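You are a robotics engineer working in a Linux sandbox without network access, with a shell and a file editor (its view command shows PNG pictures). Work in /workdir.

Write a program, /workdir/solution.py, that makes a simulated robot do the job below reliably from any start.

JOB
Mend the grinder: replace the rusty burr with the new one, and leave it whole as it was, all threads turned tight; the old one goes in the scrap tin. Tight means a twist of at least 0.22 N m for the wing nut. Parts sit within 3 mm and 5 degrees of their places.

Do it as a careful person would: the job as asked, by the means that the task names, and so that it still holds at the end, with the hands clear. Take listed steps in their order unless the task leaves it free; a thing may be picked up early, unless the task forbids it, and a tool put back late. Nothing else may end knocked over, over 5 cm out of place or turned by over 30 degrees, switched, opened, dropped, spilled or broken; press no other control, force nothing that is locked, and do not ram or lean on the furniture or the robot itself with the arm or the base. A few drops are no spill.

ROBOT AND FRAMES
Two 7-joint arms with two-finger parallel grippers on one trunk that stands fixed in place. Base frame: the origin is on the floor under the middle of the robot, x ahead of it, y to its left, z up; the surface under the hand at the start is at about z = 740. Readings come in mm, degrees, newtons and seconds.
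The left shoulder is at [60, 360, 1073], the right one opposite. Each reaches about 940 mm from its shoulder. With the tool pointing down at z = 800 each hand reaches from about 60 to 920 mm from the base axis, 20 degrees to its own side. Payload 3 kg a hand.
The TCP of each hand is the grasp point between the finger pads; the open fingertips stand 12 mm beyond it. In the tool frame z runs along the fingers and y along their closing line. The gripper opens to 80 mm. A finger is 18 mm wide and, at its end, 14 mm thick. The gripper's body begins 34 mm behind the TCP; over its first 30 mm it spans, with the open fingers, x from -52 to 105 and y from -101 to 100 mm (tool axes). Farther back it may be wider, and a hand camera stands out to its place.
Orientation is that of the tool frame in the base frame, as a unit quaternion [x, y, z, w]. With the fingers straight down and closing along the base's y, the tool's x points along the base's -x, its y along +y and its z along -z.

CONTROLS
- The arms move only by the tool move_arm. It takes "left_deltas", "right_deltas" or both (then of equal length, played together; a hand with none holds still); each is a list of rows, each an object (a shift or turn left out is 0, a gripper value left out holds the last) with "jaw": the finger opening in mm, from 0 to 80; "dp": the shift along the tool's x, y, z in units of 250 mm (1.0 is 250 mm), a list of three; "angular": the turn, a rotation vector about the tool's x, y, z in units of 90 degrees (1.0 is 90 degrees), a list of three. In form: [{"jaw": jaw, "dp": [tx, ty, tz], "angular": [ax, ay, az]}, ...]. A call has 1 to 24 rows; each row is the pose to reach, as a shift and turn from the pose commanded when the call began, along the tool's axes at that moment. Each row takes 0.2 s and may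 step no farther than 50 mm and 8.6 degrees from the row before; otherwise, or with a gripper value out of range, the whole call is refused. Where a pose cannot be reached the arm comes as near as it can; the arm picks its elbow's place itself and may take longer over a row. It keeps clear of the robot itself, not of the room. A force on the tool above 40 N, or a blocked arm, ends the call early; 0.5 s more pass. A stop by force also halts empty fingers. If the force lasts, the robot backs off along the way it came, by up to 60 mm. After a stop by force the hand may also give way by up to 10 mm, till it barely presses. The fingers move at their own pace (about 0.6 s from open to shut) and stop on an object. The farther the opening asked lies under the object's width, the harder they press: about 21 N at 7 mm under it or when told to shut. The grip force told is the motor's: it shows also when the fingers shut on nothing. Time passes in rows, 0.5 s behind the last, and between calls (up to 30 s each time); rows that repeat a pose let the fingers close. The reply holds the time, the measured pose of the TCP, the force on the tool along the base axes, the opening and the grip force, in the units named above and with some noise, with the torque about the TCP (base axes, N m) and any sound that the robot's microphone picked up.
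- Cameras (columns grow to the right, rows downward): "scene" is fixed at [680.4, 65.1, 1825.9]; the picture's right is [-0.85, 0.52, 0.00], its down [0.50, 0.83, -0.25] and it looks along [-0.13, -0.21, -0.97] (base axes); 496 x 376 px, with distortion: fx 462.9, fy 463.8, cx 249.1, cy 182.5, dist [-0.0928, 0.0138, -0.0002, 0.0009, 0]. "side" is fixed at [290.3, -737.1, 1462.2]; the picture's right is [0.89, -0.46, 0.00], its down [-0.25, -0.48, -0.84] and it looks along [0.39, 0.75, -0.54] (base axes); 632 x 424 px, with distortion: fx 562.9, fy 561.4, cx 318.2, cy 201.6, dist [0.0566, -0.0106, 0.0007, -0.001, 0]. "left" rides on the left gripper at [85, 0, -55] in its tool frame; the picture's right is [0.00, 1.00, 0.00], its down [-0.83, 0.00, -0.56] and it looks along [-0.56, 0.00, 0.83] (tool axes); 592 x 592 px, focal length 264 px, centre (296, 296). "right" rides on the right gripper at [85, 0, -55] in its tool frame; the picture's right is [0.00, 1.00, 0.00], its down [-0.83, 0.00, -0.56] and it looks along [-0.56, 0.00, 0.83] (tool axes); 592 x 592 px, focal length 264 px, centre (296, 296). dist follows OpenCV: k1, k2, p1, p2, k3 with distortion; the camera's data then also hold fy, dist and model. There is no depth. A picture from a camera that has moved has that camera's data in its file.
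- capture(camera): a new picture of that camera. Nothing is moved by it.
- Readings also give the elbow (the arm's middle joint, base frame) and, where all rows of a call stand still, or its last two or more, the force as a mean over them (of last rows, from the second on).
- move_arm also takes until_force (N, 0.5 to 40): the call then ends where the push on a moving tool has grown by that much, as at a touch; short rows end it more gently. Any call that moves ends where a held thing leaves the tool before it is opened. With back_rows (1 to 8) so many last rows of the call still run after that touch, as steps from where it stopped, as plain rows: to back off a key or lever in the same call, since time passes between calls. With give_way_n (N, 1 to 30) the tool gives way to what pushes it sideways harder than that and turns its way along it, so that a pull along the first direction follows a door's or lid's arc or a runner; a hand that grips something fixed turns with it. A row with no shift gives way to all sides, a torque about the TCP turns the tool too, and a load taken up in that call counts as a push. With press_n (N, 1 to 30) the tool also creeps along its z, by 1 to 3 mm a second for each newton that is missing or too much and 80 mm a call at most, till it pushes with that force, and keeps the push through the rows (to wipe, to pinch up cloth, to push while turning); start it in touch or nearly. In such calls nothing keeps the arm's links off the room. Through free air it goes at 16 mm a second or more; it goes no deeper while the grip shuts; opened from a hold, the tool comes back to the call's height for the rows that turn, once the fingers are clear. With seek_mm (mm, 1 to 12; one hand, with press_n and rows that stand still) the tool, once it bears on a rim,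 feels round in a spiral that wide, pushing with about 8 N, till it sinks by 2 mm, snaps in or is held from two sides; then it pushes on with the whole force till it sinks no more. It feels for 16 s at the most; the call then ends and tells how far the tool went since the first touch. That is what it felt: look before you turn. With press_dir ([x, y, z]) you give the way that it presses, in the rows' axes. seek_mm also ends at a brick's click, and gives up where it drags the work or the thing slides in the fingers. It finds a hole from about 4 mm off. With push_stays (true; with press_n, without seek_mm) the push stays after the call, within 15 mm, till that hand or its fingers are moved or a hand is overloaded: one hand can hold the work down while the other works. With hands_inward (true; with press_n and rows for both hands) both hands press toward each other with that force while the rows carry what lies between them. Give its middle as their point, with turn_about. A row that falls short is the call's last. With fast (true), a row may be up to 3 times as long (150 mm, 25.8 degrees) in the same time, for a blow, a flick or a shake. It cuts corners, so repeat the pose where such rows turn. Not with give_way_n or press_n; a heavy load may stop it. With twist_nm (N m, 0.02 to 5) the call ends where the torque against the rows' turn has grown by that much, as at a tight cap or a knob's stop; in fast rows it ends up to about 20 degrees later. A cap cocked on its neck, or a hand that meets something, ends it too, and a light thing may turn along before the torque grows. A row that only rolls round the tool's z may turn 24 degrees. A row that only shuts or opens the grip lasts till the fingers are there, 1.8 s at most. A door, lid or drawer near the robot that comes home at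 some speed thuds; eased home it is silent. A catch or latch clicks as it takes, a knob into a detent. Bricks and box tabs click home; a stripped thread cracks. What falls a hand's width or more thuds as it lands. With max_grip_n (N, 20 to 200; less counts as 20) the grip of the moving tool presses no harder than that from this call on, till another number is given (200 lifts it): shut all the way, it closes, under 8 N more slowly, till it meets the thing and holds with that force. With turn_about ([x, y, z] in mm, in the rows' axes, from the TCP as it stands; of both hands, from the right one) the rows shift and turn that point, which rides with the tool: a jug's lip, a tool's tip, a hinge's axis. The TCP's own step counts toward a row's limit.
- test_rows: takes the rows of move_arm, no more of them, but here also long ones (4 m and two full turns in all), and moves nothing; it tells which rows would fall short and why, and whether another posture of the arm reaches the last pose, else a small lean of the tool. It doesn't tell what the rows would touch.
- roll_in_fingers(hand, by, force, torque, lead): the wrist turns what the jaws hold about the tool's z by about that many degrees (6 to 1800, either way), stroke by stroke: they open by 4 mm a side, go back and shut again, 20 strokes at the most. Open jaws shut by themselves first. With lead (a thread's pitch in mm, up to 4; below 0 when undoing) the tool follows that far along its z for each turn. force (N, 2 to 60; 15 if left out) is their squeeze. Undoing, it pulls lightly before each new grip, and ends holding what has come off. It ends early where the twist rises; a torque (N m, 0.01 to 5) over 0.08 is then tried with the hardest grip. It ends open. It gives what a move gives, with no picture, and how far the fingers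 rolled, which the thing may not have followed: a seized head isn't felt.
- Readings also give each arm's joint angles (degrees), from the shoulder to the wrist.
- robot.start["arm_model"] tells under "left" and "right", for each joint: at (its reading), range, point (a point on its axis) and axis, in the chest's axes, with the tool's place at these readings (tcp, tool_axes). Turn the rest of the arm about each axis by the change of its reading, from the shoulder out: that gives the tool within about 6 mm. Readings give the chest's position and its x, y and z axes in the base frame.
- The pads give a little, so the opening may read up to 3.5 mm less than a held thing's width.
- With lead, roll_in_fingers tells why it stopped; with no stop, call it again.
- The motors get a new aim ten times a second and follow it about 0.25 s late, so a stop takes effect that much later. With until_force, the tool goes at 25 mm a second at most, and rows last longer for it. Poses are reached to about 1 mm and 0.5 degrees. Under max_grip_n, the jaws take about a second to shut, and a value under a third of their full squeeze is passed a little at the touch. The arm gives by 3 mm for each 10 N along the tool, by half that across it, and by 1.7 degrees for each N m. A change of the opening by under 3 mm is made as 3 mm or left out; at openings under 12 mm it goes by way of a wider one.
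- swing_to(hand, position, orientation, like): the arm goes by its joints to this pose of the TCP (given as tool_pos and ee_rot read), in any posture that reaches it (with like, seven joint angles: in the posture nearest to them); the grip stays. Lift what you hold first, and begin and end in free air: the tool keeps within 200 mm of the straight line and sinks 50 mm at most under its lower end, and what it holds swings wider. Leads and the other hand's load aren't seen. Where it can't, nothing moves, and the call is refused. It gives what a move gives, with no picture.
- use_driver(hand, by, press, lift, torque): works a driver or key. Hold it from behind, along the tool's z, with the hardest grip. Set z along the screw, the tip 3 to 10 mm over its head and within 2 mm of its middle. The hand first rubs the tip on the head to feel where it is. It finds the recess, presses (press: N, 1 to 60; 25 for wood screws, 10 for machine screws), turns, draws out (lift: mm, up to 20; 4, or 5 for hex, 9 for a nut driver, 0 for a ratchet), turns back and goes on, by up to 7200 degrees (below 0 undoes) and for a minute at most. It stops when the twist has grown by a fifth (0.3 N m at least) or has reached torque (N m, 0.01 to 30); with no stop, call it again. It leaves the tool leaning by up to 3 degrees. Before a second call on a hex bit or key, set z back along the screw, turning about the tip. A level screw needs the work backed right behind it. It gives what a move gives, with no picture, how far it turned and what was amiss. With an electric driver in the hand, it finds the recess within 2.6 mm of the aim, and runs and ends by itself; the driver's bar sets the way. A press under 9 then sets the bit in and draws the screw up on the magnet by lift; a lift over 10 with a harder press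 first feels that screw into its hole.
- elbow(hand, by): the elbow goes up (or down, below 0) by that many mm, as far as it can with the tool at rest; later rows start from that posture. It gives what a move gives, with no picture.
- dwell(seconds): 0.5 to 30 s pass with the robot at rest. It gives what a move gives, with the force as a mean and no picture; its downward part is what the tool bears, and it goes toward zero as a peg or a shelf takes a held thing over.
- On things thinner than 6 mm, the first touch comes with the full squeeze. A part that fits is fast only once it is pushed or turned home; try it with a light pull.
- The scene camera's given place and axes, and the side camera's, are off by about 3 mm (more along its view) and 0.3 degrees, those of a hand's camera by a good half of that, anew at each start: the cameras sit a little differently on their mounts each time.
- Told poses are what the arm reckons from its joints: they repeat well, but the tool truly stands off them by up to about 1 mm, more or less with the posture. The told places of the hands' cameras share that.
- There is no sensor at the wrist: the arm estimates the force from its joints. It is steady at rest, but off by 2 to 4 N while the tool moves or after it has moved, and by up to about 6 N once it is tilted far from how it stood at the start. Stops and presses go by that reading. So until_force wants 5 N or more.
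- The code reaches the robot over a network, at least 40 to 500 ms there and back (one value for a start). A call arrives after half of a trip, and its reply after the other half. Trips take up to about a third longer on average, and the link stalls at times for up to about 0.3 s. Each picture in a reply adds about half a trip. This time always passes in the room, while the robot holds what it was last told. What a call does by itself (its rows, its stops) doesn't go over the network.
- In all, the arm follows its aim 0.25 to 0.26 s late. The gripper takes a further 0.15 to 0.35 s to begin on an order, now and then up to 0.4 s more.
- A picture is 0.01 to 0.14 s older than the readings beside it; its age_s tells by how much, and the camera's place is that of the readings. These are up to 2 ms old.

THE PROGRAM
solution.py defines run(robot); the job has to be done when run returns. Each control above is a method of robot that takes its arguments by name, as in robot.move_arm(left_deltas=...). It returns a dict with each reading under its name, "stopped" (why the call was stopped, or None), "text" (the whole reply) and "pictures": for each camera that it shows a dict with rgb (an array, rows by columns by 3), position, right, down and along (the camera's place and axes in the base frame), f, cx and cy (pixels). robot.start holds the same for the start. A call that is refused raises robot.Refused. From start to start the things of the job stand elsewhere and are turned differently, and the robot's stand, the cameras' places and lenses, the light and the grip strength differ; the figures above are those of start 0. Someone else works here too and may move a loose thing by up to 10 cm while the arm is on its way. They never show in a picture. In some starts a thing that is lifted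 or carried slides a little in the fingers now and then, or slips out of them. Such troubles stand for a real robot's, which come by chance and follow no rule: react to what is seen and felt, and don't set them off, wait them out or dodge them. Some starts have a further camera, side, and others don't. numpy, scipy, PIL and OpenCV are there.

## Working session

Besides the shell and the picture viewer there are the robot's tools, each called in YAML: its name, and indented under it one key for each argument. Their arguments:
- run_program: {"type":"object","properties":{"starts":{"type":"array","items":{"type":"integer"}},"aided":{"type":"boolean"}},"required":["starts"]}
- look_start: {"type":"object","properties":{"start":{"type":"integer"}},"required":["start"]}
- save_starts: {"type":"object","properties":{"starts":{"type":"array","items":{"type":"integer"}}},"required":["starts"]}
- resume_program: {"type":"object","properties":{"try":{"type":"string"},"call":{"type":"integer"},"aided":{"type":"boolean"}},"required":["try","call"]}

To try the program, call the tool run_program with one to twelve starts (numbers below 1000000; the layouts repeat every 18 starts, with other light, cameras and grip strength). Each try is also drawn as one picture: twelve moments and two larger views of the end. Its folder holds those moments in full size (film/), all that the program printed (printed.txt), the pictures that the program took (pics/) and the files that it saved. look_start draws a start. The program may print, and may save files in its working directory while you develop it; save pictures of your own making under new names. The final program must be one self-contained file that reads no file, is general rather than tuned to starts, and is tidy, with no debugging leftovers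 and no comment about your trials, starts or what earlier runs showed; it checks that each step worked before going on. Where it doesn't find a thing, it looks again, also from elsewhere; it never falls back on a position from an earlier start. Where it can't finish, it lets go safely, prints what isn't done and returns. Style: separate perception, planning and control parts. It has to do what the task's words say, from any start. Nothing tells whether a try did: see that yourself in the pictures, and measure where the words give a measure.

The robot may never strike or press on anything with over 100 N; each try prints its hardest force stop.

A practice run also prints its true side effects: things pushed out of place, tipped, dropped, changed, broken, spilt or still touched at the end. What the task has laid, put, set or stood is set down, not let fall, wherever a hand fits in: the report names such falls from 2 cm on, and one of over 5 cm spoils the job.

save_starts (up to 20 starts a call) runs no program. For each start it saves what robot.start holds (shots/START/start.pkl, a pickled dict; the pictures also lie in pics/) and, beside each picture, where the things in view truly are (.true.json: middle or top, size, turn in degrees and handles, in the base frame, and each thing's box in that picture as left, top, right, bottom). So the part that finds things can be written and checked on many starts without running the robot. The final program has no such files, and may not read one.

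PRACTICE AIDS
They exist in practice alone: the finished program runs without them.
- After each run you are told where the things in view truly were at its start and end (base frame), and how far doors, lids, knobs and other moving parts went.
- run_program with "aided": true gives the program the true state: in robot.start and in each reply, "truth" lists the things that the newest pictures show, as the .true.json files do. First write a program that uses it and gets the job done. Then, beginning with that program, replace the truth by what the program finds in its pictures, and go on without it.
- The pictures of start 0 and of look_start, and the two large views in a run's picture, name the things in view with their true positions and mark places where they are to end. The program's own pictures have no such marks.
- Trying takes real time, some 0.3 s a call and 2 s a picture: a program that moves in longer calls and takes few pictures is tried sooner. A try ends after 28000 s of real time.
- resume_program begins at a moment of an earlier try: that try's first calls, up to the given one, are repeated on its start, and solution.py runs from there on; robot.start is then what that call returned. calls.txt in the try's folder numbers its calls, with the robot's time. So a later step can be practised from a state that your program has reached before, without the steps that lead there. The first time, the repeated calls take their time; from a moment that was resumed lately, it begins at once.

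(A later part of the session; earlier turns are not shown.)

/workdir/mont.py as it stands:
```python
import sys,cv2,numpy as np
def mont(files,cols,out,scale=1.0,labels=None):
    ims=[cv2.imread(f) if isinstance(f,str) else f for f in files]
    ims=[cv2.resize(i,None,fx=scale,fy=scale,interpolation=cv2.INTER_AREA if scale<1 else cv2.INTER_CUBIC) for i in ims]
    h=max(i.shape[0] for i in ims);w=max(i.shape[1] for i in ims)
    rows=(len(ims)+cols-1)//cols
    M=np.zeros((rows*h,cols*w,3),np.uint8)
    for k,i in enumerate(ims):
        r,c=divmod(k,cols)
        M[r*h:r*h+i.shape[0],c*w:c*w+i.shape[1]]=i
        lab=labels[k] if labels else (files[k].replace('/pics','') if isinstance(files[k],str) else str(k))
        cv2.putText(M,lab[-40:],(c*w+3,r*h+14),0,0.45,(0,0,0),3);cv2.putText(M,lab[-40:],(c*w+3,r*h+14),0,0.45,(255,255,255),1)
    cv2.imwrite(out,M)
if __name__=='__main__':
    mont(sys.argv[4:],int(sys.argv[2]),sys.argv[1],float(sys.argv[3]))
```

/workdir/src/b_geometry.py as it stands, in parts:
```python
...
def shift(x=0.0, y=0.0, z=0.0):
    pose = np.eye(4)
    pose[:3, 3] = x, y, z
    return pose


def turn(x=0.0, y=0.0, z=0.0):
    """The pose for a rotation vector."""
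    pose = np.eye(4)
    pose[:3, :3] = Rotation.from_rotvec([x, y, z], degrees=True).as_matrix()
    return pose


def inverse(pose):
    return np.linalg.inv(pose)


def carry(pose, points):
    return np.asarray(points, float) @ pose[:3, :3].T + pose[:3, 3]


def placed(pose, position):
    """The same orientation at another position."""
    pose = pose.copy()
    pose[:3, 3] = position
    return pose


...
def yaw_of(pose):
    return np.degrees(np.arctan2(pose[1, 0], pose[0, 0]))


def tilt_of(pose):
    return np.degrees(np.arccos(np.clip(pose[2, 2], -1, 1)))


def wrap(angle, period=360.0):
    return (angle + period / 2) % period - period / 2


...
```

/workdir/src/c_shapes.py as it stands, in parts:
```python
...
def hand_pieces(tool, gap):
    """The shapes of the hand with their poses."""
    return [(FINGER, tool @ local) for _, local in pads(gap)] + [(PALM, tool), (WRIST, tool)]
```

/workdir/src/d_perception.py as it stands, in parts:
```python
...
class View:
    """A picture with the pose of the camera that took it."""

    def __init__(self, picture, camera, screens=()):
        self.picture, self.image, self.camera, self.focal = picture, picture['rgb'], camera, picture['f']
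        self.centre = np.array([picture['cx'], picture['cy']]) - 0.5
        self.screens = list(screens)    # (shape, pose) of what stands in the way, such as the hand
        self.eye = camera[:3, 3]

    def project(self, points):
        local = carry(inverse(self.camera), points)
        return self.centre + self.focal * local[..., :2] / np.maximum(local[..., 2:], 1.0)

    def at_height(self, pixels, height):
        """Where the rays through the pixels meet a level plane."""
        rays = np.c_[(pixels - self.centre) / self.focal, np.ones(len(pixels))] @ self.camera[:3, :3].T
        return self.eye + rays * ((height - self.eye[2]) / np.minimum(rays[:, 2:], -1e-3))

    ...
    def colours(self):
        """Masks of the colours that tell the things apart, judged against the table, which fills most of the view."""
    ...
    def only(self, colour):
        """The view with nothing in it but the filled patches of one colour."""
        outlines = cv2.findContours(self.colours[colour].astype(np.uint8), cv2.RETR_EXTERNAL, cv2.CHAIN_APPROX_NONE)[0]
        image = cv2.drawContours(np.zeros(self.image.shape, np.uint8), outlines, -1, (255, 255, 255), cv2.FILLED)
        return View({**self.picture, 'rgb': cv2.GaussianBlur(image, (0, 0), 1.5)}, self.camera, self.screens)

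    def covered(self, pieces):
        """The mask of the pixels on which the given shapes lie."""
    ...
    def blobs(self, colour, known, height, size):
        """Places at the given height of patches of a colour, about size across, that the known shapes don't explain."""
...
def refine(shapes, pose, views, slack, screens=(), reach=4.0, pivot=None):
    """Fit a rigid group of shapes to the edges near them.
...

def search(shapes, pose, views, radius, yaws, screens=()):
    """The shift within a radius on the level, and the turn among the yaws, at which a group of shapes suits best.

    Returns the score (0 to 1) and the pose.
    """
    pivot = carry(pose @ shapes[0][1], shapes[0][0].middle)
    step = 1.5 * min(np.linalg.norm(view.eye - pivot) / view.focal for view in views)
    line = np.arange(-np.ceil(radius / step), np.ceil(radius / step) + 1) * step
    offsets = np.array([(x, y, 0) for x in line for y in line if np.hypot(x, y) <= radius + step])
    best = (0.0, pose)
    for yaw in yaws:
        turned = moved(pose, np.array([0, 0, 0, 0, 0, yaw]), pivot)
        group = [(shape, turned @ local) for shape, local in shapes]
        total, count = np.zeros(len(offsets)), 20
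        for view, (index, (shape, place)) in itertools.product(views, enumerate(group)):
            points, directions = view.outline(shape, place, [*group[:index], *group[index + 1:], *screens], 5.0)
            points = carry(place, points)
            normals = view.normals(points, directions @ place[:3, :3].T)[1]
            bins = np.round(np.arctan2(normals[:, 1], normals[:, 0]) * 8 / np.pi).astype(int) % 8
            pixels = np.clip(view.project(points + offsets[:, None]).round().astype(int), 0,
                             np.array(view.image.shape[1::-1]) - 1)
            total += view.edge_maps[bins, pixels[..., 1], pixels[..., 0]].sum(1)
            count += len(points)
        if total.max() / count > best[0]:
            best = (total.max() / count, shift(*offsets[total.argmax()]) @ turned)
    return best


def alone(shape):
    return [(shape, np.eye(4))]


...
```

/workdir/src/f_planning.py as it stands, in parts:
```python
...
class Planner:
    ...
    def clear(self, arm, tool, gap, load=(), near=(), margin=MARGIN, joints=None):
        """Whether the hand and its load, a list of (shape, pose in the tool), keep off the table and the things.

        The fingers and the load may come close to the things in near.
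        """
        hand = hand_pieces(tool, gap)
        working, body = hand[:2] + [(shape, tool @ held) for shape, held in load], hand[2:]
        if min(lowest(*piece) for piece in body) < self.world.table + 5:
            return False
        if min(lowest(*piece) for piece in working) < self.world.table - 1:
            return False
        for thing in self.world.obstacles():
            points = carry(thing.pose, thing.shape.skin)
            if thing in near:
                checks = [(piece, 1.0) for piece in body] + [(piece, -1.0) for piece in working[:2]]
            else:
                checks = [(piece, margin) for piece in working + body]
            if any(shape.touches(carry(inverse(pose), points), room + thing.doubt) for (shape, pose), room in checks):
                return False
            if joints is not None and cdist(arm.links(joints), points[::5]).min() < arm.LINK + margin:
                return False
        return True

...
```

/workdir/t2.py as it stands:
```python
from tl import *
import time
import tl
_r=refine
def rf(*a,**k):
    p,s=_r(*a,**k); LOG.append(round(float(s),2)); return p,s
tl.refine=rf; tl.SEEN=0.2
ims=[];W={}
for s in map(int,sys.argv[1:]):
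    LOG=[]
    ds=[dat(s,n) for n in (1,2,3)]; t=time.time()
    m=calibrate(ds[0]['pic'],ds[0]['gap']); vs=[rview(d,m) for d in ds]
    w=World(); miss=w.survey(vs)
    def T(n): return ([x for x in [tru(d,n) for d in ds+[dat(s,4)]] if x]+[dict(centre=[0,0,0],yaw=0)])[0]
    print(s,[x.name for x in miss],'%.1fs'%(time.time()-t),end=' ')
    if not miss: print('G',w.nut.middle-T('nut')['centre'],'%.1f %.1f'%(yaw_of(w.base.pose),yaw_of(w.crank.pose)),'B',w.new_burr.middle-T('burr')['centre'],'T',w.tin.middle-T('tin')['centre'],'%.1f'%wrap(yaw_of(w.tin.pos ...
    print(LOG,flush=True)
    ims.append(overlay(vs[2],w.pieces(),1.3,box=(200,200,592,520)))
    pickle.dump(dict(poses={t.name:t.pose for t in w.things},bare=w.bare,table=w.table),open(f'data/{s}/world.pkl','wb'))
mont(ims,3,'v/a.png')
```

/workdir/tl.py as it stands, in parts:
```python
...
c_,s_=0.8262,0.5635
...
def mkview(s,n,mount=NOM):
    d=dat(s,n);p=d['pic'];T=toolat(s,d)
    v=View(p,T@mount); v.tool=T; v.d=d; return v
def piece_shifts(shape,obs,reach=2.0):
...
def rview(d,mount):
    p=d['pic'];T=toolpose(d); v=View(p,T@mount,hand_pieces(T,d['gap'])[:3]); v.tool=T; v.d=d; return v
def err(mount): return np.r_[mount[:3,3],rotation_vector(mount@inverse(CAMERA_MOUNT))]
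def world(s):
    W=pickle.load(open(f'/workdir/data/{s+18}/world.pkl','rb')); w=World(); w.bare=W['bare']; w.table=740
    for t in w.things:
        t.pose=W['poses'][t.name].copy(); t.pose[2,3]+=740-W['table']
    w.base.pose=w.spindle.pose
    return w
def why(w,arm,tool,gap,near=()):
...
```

View /workdir/v/a.png

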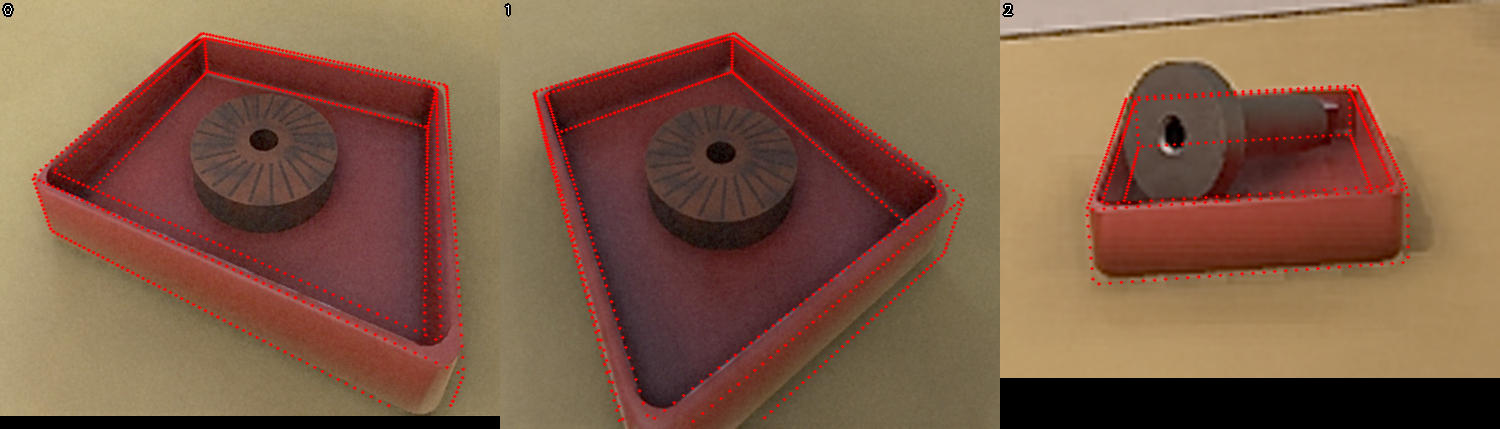

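```bash
cd /workdir; cat > src/e_world.py <<'E'


ON_TABLE = [4, 4, 0.7, 0.1, 0.1, 4]     # how far a thing on the table may be from where it is thought to be
ON_SPINDLE = [0.6, 0.6, 2, 0.5, 0.5, 4]
IN_FINGERS = [0.6, 0.3, 0.6, 0.3, 1.0, 0.3]
SLID = [4, 0.3, 4, 0.5, 10, 0.5]


class Thing:
    """Something in the room, and where it is believed to be."""

    def __init__(self, name, shape, seat=None, colour='other', seen=0.3):
        self.name, self.shape, self.colour = name, shape, colour
        self.seat = seat                # the height of its foot in the grinder
        self.seen = seen                # the share of its edges that must show for it to count as seen
        self.pose = None                # None while it is in a hand or its place is unknown

    @property
    def middle(self):
        return carry(self.pose, self.shape.middle)


def best_turn(shape, pose, views, yaws, screens):
    """The pose, turned about the shape's own axis by the one of the yaws that suits the views best."""
    return max((search(alone(shape), pose @ turn(z=yaw), views, 0, [0], screens) for yaw in yaws),
               key=lambda found: found[0])[1]


def in_fingers(shape, held, views):
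    """The pose in the tool of a held shape that was last at held, and the support for it."""
    views = [view.from_tool() for view in views]
    still = refine(alone(shape), held, views, IN_FINGERS, reach=2.5, pivot=np.zeros(3))
    starts = [search(alone(shape), turn(y=angle) @ held, views, 7, [0], plane=(0, 2)) for angle in range(-24, 25, 3)]
    slid = refine(alone(shape), max(starts, key=lambda start: start[0])[1], views, SLID, reach=2.5, pivot=np.zeros(3))
    return slid if slid[1] > still[1] + 0.02 else still


class World:
    """What is known of the table and the things on it."""

    CELL = 5.0
    CORNER = np.array([150.0, -800.0])
    CELLS = (200, 300)

    def __init__(self):
        self.table = 740.0
        self.bare = np.zeros(self.CELLS, bool)
        self.axis = None                # the foot of the spindle, turned as the crank was found
        self.base, self.spindle = Thing('grinder', BASE, 0, 'blue'), Thing('spindle', SPINDLE, 0)
        self.old_burr, self.new_burr = Thing('rusty burr', BURR, 64), Thing('new burr', BURR, 64)
        self.runner, self.bell = Thing('runner', RUNNER, 77), Thing('bell', BELL, 60)
        self.crank, self.bush = Thing('crank', CRANK, 152), Thing('bush', BUSH, 165)
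        self.nut = Thing('wing nut', NUT, 173)
        self.tin = Thing('scrap tin', TIN, colour='red', seen=0.18)
        self.leaflet = Thing('leaflet', LEAFLET, colour='paper', seen=0.15)
        self.grinder = [self.base, self.spindle, self.old_burr, self.runner, self.bell, self.crank, self.bush, self.nut]
        self.things = self.grinder + [self.new_burr, self.tin, self.leaflet]

    def obstacles(self):
        return [thing for thing in self.things if thing.pose is not None]

    def pieces(self, *left_out):
        return [(thing.shape, thing.pose) for thing in self.obstacles() if thing not in left_out]

    def on_grinder(self, pose):
        return np.linalg.norm((pose - self.axis)[:2, 3]) < 12

    def beside(self, pose):
        """The things that something at this pose lies on, in or under."""
        return [thing for thing in self.obstacles() if np.linalg.norm((thing.pose - pose)[:2, 3]) < 22]

    def seat_of(self, part):
        """Where a part belongs in the grinder. The crank follows the square on the runner."""
        if part is self.crank and self.runner.pose is not None:
            turned = wrap(yaw_of(self.runner.pose) - yaw_of(self.axis), 90)
            return placed(self.axis @ turn(z=turned), self.runner.pose[:3, 3] + [0, 0, part.seat - self.runner.seat])
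        return self.spindle.pose @ shift(z=part.seat)

    def seated(self, part):
        if part.pose is None:
            return False
        off = np.abs(part.pose - self.axis @ shift(z=part.seat))[:3, 3]
        return off.max() < 2.2 and tilt_of(part.pose) < 3

    def grid(self):
        """The middles of the cells of the table's map."""
        cells = np.moveaxis(np.indices(self.CELLS), 0, -1) * self.CELL + self.CORNER
        return np.dstack([cells, np.full(self.CELLS, self.table)])

    def map_table(self, view):
        """Mark the cells where the view shows the bare table."""
        pixels = view.project(self.grid()).astype(np.float32)
        bare = view.colours['table'] & ~view.covered(view.screens)
        self.bare |= cv2.remap(bare.astype(np.uint8), pixels, None, cv2.INTER_NEAREST) > 0

    def on_table(self, places):
        """Those of the places that lie within the outline of the table."""
        outlines = cv2.findContours(self.bare.astype(np.uint8), cv2.RETR_EXTERNAL, cv2.CHAIN_APPROX_SIMPLE)[0]
        hull = cv2.convexHull(max(outlines, key=cv2.contourArea))
        return [place for place in places
                if cv2.pointPolygonTest(hull, tuple((place[:2] - self.CORNER)[::-1] / self.CELL), True) > 2]

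    def spot(self, thing, views, shapes=None, rests=(np.eye(4),)):
        """Search the views for a thing that lies on the table in one of the given ways; the best pose or None."""
        shape, known = thing.shape, self.pieces(thing)
        shapes = shapes or alone(shape)
        tried, candidates = [], []
        for view in views:
            places = view.blobs(thing.colour, known, self.table + min(shape.height / 2, 25), shape.radius * 1.4)
            for place in self.on_table(places):
                if all(np.linalg.norm(place - other) > 15 for other in tried):
                    tried.append(place)
                    for rest in rests:
                        period = shape.period if tilt_of(rest) % 180 == 0 else 360
                        yaws = np.arange(0, max(period, 1), 6)
                        pose = shift(*(place - carry(rest, shape.middle))[:2], self.table) @ rest
                        candidates.append(search(shapes, pose, [view], 15 + shape.radius / 3, yaws, known))
        candidates.sort(key=lambda candidate: -candidate[0])
        fits = [refine(shapes, pose, views, ON_TABLE, known, reach=3.0) for _, pose in candidates[:3]]
        pose, support = max(fits, key=lambda fit: fit[1], default=(None, 0.0))
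        return pose if support > thing.seen else None

    def spot_grinder(self, views):
        """Find the whole grinder."""
        body = alone(BASE) + [(BELL, shift(z=self.bell.seat)), (BUSH, shift(z=self.bush.seat))]
        pose = self.spot(self.base, views, body)
        if pose is not None:
            self.base.pose = self.axis = pose
            self.measure_grinder(views)

    def measure_grinder(self, views):
        """Fit the whole grinder, with the turns of its crank and its nut; it also tells the height of the table."""
        def best_turn_of(part, yaws):
            pose = best_turn(part.shape, self.axis @ shift(z=part.seat), views, yaws, [])
            return turn(z=yaw_of(pose) - yaw_of(self.axis))

        turns = {self.base: best_turn_of(self.base, yaw_of(self.base.pose) - yaw_of(self.axis) + np.array([0, 180])),
                 self.crank: best_turn_of(self.crank, range(0, 360, 4)),
                 self.nut: best_turn_of(self.nut, range(0, 180, 4))}
        parts = [self.base, self.bell, self.crank, self.bush, self.nut]
        group = [(part.shape, shift(z=part.seat) @ turns.get(part, np.eye(4))) for part in parts]
        pose = refine(group, self.axis, views, [4, 4, 4, 0.01, 0.01, 2])[0]
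        pose = placed(turn(z=yaw_of(pose)), pose[:3, 3])
        for part in self.grinder:
            part.pose = pose @ shift(z=part.seat) @ turns.get(part, turns[self.crank])
        self.follow(self.crank, views)
        self.axis = self.spindle.pose = placed(turn(z=yaw_of(self.crank.pose)), pose[:3, 3])
        self.table = pose[2, 3]

    def spot_leaflet(self, views):
        """Find the leaflet, which faces the robot, by the outline of its paper."""
        views = [view.only('paper') for view in views]
        known = self.pieces(self.leaflet)
        rough = []
        for view in views:
            rows, columns = np.nonzero((view.image[..., 0] > 0) & ~view.covered(known + view.screens))
            rough += self.on_table(view.at_height(np.c_[columns, rows][::20], self.table + 80))
        if rough:
            pose = shift(*np.median(rough, axis=0)[:2], self.table) @ turn(z=-90)
            pose = search(alone(LEAFLET), pose, views, 150, np.arange(-30, 31, 3), known)[1]
            pose, support = refine(alone(LEAFLET), pose, views, [8, 8, 0.1, 0.01, 0.01, 2], known)
            self.leaflet.pose = pose if support > self.leaflet.seen else None

    def survey(self, views):
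        """Find in the views what is still missing; returns the things that remain so."""
        for view in views:
            self.map_table(view)
        if self.base.pose is None:
            self.spot_grinder(views)
        if self.leaflet.pose is None:
            self.spot_leaflet(views)
        for thing in (self.tin, self.new_burr):
            if thing.pose is None:
                thing.pose = self.spot(thing, views)
        return [thing for thing in (self.base, self.leaflet, self.tin, self.new_burr) if thing.pose is None]

    def follow(self, thing, views):
        """Bring the pose of a thing up to date from views of its place; returns whether it is there."""
        shape, pose, known = thing.shape, thing.pose, self.pieces(thing)
        loose = not self.on_grinder(pose)
        if loose:
            pose = search(alone(shape), pose, views, 20, [0], known)[1]
        if shape.period:
            half = min(shape.period // 2, 12 if shape.period == 360 else 180)
            pose = best_turn(shape, pose, views, range(-half, half + 1, 3), known)
        pose, support = refine(alone(shape), pose, views, ON_TABLE if loose else ON_SPINDLE, known, reach=3.0)
        if support > thing.seen:
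            thing.pose = placed(turn(z=yaw_of(pose)), pose[:3, 3]) if tilt_of(pose) < 2 else pose
        return support > thing.seen

    def sight_spindle(self, views):
        """Measure the spindle as the arm reckons it in the posture from which the views were taken."""
        screens = self.pieces(self.spindle)
        pose, support = refine(alone(SPINDLE), self.axis, views, [1, 1, 0.7, 0.01, 0.01, 0.01], screens, reach=3.0,
                               pivot=carry(self.axis, [0, 0, SPINDLE.height]))
        self.spindle.pose = pose if support > self.spindle.seen else self.axis
E
python3 - <<'E'
p='/workdir/src/d_perception.py'; s=open(p).read()
s=s.replace('''    def __init__(self, picture, camera, screens=()):
        self.picture, self.image, self.camera, self.focal = picture, picture['rgb'], camera, picture['f']
''','''    def __init__(self, picture, mount, tool=np.eye(4), screens=()):
        self.picture, self.image, self.focal = picture, picture['rgb'], picture['f']
        self.mount, self.tool, self.camera = mount, tool, tool @ mount
''').replace('''        self.eye = camera[:3, 3]

''','''        self.eye = self.camera[:3, 3]

    def from_tool(self):
        """The same view in the tool's frame, with only the fingers and the palm in the way."""
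        return View(self.picture, self.mount, screens=[(shape, inverse(self.tool) @ pose) for shape, pose in self.screens[:3]])

''').replace('''"""A picture with the pose of the camera that took it."""''','''"""A picture from a hand's camera, with the camera's pose on the tool and the tool's pose."""''')
s=s.replace("(0, 0), 1.5)}, self.camera, self.screens)","(0, 0), 1.5)}, self.mount, self.tool, self.screens)")
s=s.replace("def search(shapes, pose, views, radius, yaws, screens=()):","def search(shapes, pose, views, radius, yaws, screens=(), plane=(0, 1)):")
s=s.replace("The shift within a radius on the level,","The shift within a radius along two axes,")
s=s.replace("offsets = np.array([(x, y, 0) for x in line for y in line if np.hypot(x, y) <= radius + step])","offsets = np.array([(a, b) for a in line for b in line if np.hypot(a, b) <= radius + step]) @ np.eye(3)[list(plane)]")
s=s.replace("best = (0.0, pose)","best = (-1.0, pose)")
open(p,'w').write(s)
p='/workdir/src/f_planning.py'; s=open(p).read()
s=s.replace("room + thing.doubt)","room)")
open(p,'w').write(s)
p='/workdir/tl.py'; s=open(p).read()
s=s.replace("v=View(p,T@mount); v.tool=T;","v=View(p,mount,T);").replace("v=View(p,T@mount,hand_pieces(T,d['gap'])[:3]); v.tool=T;","v=View(p,mount,T,hand_pieces(T,d['gap'])[:3]);").replace("    w.base.pose=w.spindle.pose\n","    w.axis=w.spindle.pose\n")
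open(p,'w').write(s)
p='/workdir/t2.py'; s=open(p).read()
s=s.replace("; tl.SEEN=0.2","")
open(p,'w').write(s)
E
(python3 t2.py 18 19 20 21 22 23 24 25 26 > o1.txt &  python3 t2.py 27 28 29 30 31 32 33 34 35 > o2.txt; wait); cat o1.txt o2.txt | cut -c1-200
```

```text
18 [] 14.1s G [ 2.18 -0.4   1.99] -90.1 -89.9 B [ 1.68 -1.12  2.39] T [ 1.88 -2.33  1.96] -0.2 L [ 881.11 -189.14] -80[0.37, 0.38, 0.5, 0.49, 0.55, 0.64, 0.42, 0.43, 0.7, 0.2, 0.2]
19 [] 11.0s G [ 0.13  1.65 -0.29] -89.9 -89.8 B [-0.35  1.31  0.58] T [ 1.89  3.8  -0.46] 0.1 L [1026.75 -240.46] -88[0.32, 0.31, 0.49, 0.49, 0.53, 0.58, 0.56, 0.35, 0.65, 0.2, 0.22]
20 [] 14.1s G [ 0.81  1.05 -0.4 ] -90.2 -90.4 B [0.56 1.3  0.39] T [ 1.99  2.17 -0.07] -1.1 L [967.14 -55.62] -101[0.41, 0.4, 0.59, 0.58, 0.59, 0.67, 0.77, 0.64, 0.41, 0.81, 0.13, 0.38]
21 [] 14.9s G [2.88 1.17 1.56] -90.5 -90.2 B [2.93 1.2  2.17] T [4.72 0.51 1.97] -0.7 L [ 972.63 -101.72] -79[0.34, 0.34, 0.51, 0.52, 0.51, 0.59, 0.68, 0.49, 0.34, 0.68, 0.25, 0.21]
22 [] 12.4s G [0.99 2.37 0.5 ] -90.0 -89.8 B [2.27 2.14 0.62] T [0.99 1.54 1.33] -0.1 L [981.66 -20.5 ] -99[0.4, 0.36, 0.59, 0.6, 0.59, 0.65, 0.76, 0.29, 0.44, 0.79, 0.14, 0.23]
23 [] 12.7s G [ 0.69 -0.14 -0.15] -90.3 -90.6 B [-0.14 -0.86  0.35] T [749.19 172.58 752.2 ] 50.7 L [ 965.9  -270.02] -96[0.39, 0.39, 0.56, 0.56, 0.62, 0.7, 0.63, 0.47, 0.74, 0.73, 0.26]
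24 [] 12.3s G [ 1.39 -0.75  0.94] -90.2 -90.4 B [ 1.41 -0.47  1.14] T [779.49 106.87 753.04] -89.1 L [ 954.27 -325.07] -82[0.3, 0.3, 0.5, 0.52, 0.61, 0.7, 0.48, 0.35, 0.76, 0.17, 0.23]
25 [] 11.0s G [ 1.6  -0.73 -0.22] -90.6 -91.0 B [0.89 0.12 0.16] T [3.38 0.96 0.07] -0.5 L [ 959.36 -213.3 ] -98[0.34, 0.35, 0.55, 0.57, 0.61, 0.71, 0.65, 0.4, 0.74, 0.15, 0.2]
26 [] 10.7s G [1.75 0.2  0.2 ] -89.9 -90.3 B [0.44 0.23 0.64] T [ 4.22  0.91 -0.06] 0.5 L [1014.08   28.78] -99[0.35, 0.36, 0.59, 0.58, 0.65, 0.74, 0.55, 0.36, 0.39, 0.8, 0.25, 0.19]
27 [] 11.5s G [ 2.16 -0.87  0.61] -90.3 -90.4 B [ 1.39 -1.06  0.76] T [761.39 179.43 752.91] -80.8 L [ 987.48 -245.52] -84[0.31, 0.32, 0.53, 0.54, 0.57, 0.66, 0.48, 0.32, 0.74, 0.21, 0.24]
28 [] 10.1s G [ 0.65  1.18 -0.99] -90.1 -90.0 B [-0.63  1.25 -0.43] T [755.26  94.9  751.35] -80.5 L [ 999.13 -270.76] -82[0.29, 0.29, 0.51, 0.52, 0.56, 0.65, 0.43, 0.35, 0.62, 0.62, 0.21]
29 ['leaflet'] 9.2s [0.31, 0.3, 0.53, 0.54, 0.53, 0.59, 0.02, 0.3, 0.66, 0.24, 0.17]
30 [] 13.4s G [ 0.38 -0.64  0.17] -90.1 -90.0 B [ 0.96 -0.97  0.53] T [777.76  80.52 751.85] -65.6 L [ 938.5  -318.96] -74[0.31, 0.3, 0.49, 0.49, 0.53, 0.54, 0.39, 0.31, 0.64, 0.18, 0.17]
31 [] 10.9s G [ 0.91 -0.34 -0.28] -89.7 -90.5 B [-0.32 -0.89  0.15] T [1.44 0.88 0.24] -0.2 L [1057.15   78.88] -91[0.36, 0.36, 0.61, 0.62, 0.6, 0.67, 0.76, 0.56, 0.38, 0.38, 0.86, 0.26, 0.21]
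32 [] 15.6s G [ 1.55 -0.3   0.48] -90.6 -90.6 B [1.61 0.06 0.8 ] T [2.85 0.08 0.99] -0.6 L [ 950.51 -147.84] -76[0.35, 0.36, 0.52, 0.54, 0.54, 0.62, 0.7, 0.41, 0.4, 0.77, 0.23, 0.21]
33 [] 10.5s G [-0.37 -0.37 -0.34] -89.7 -90.0 B [-1.07 -0.17  0.4 ] T [ 0.82  0.62 -0.35] -0.7 L [992.13 -69.07] -86[0.39, 0.36, 0.63, 0.62, 0.68, 0.79, 0.7, 0.36, 0.82, 0.23, 0.34]
34 [] 13.7s G [ 2.06 -0.61  0.64] -90.6 -90.4 B [ 2.   -0.41  0.71] T [3.89 0.1  0.67] -0.5 L [ 922.41 -216.87] -82[0.36, 0.35, 0.55, 0.57, 0.64, 0.73, 0.53, 0.36, 0.78, 0.16, 0.2]
35 [] 13.6s G [ 1.05  0.03 -0.29] -90.4 -90.4 B [ 1.   -0.12 -0.01] T [2.61 0.47 0.05] 0.1 L [ 898.1  -173.62] -98[0.38, 0.38, 0.59, 0.57, 0.66, 0.72, 0.55, 0.4, 0.84, 0.28, 0.3]
```

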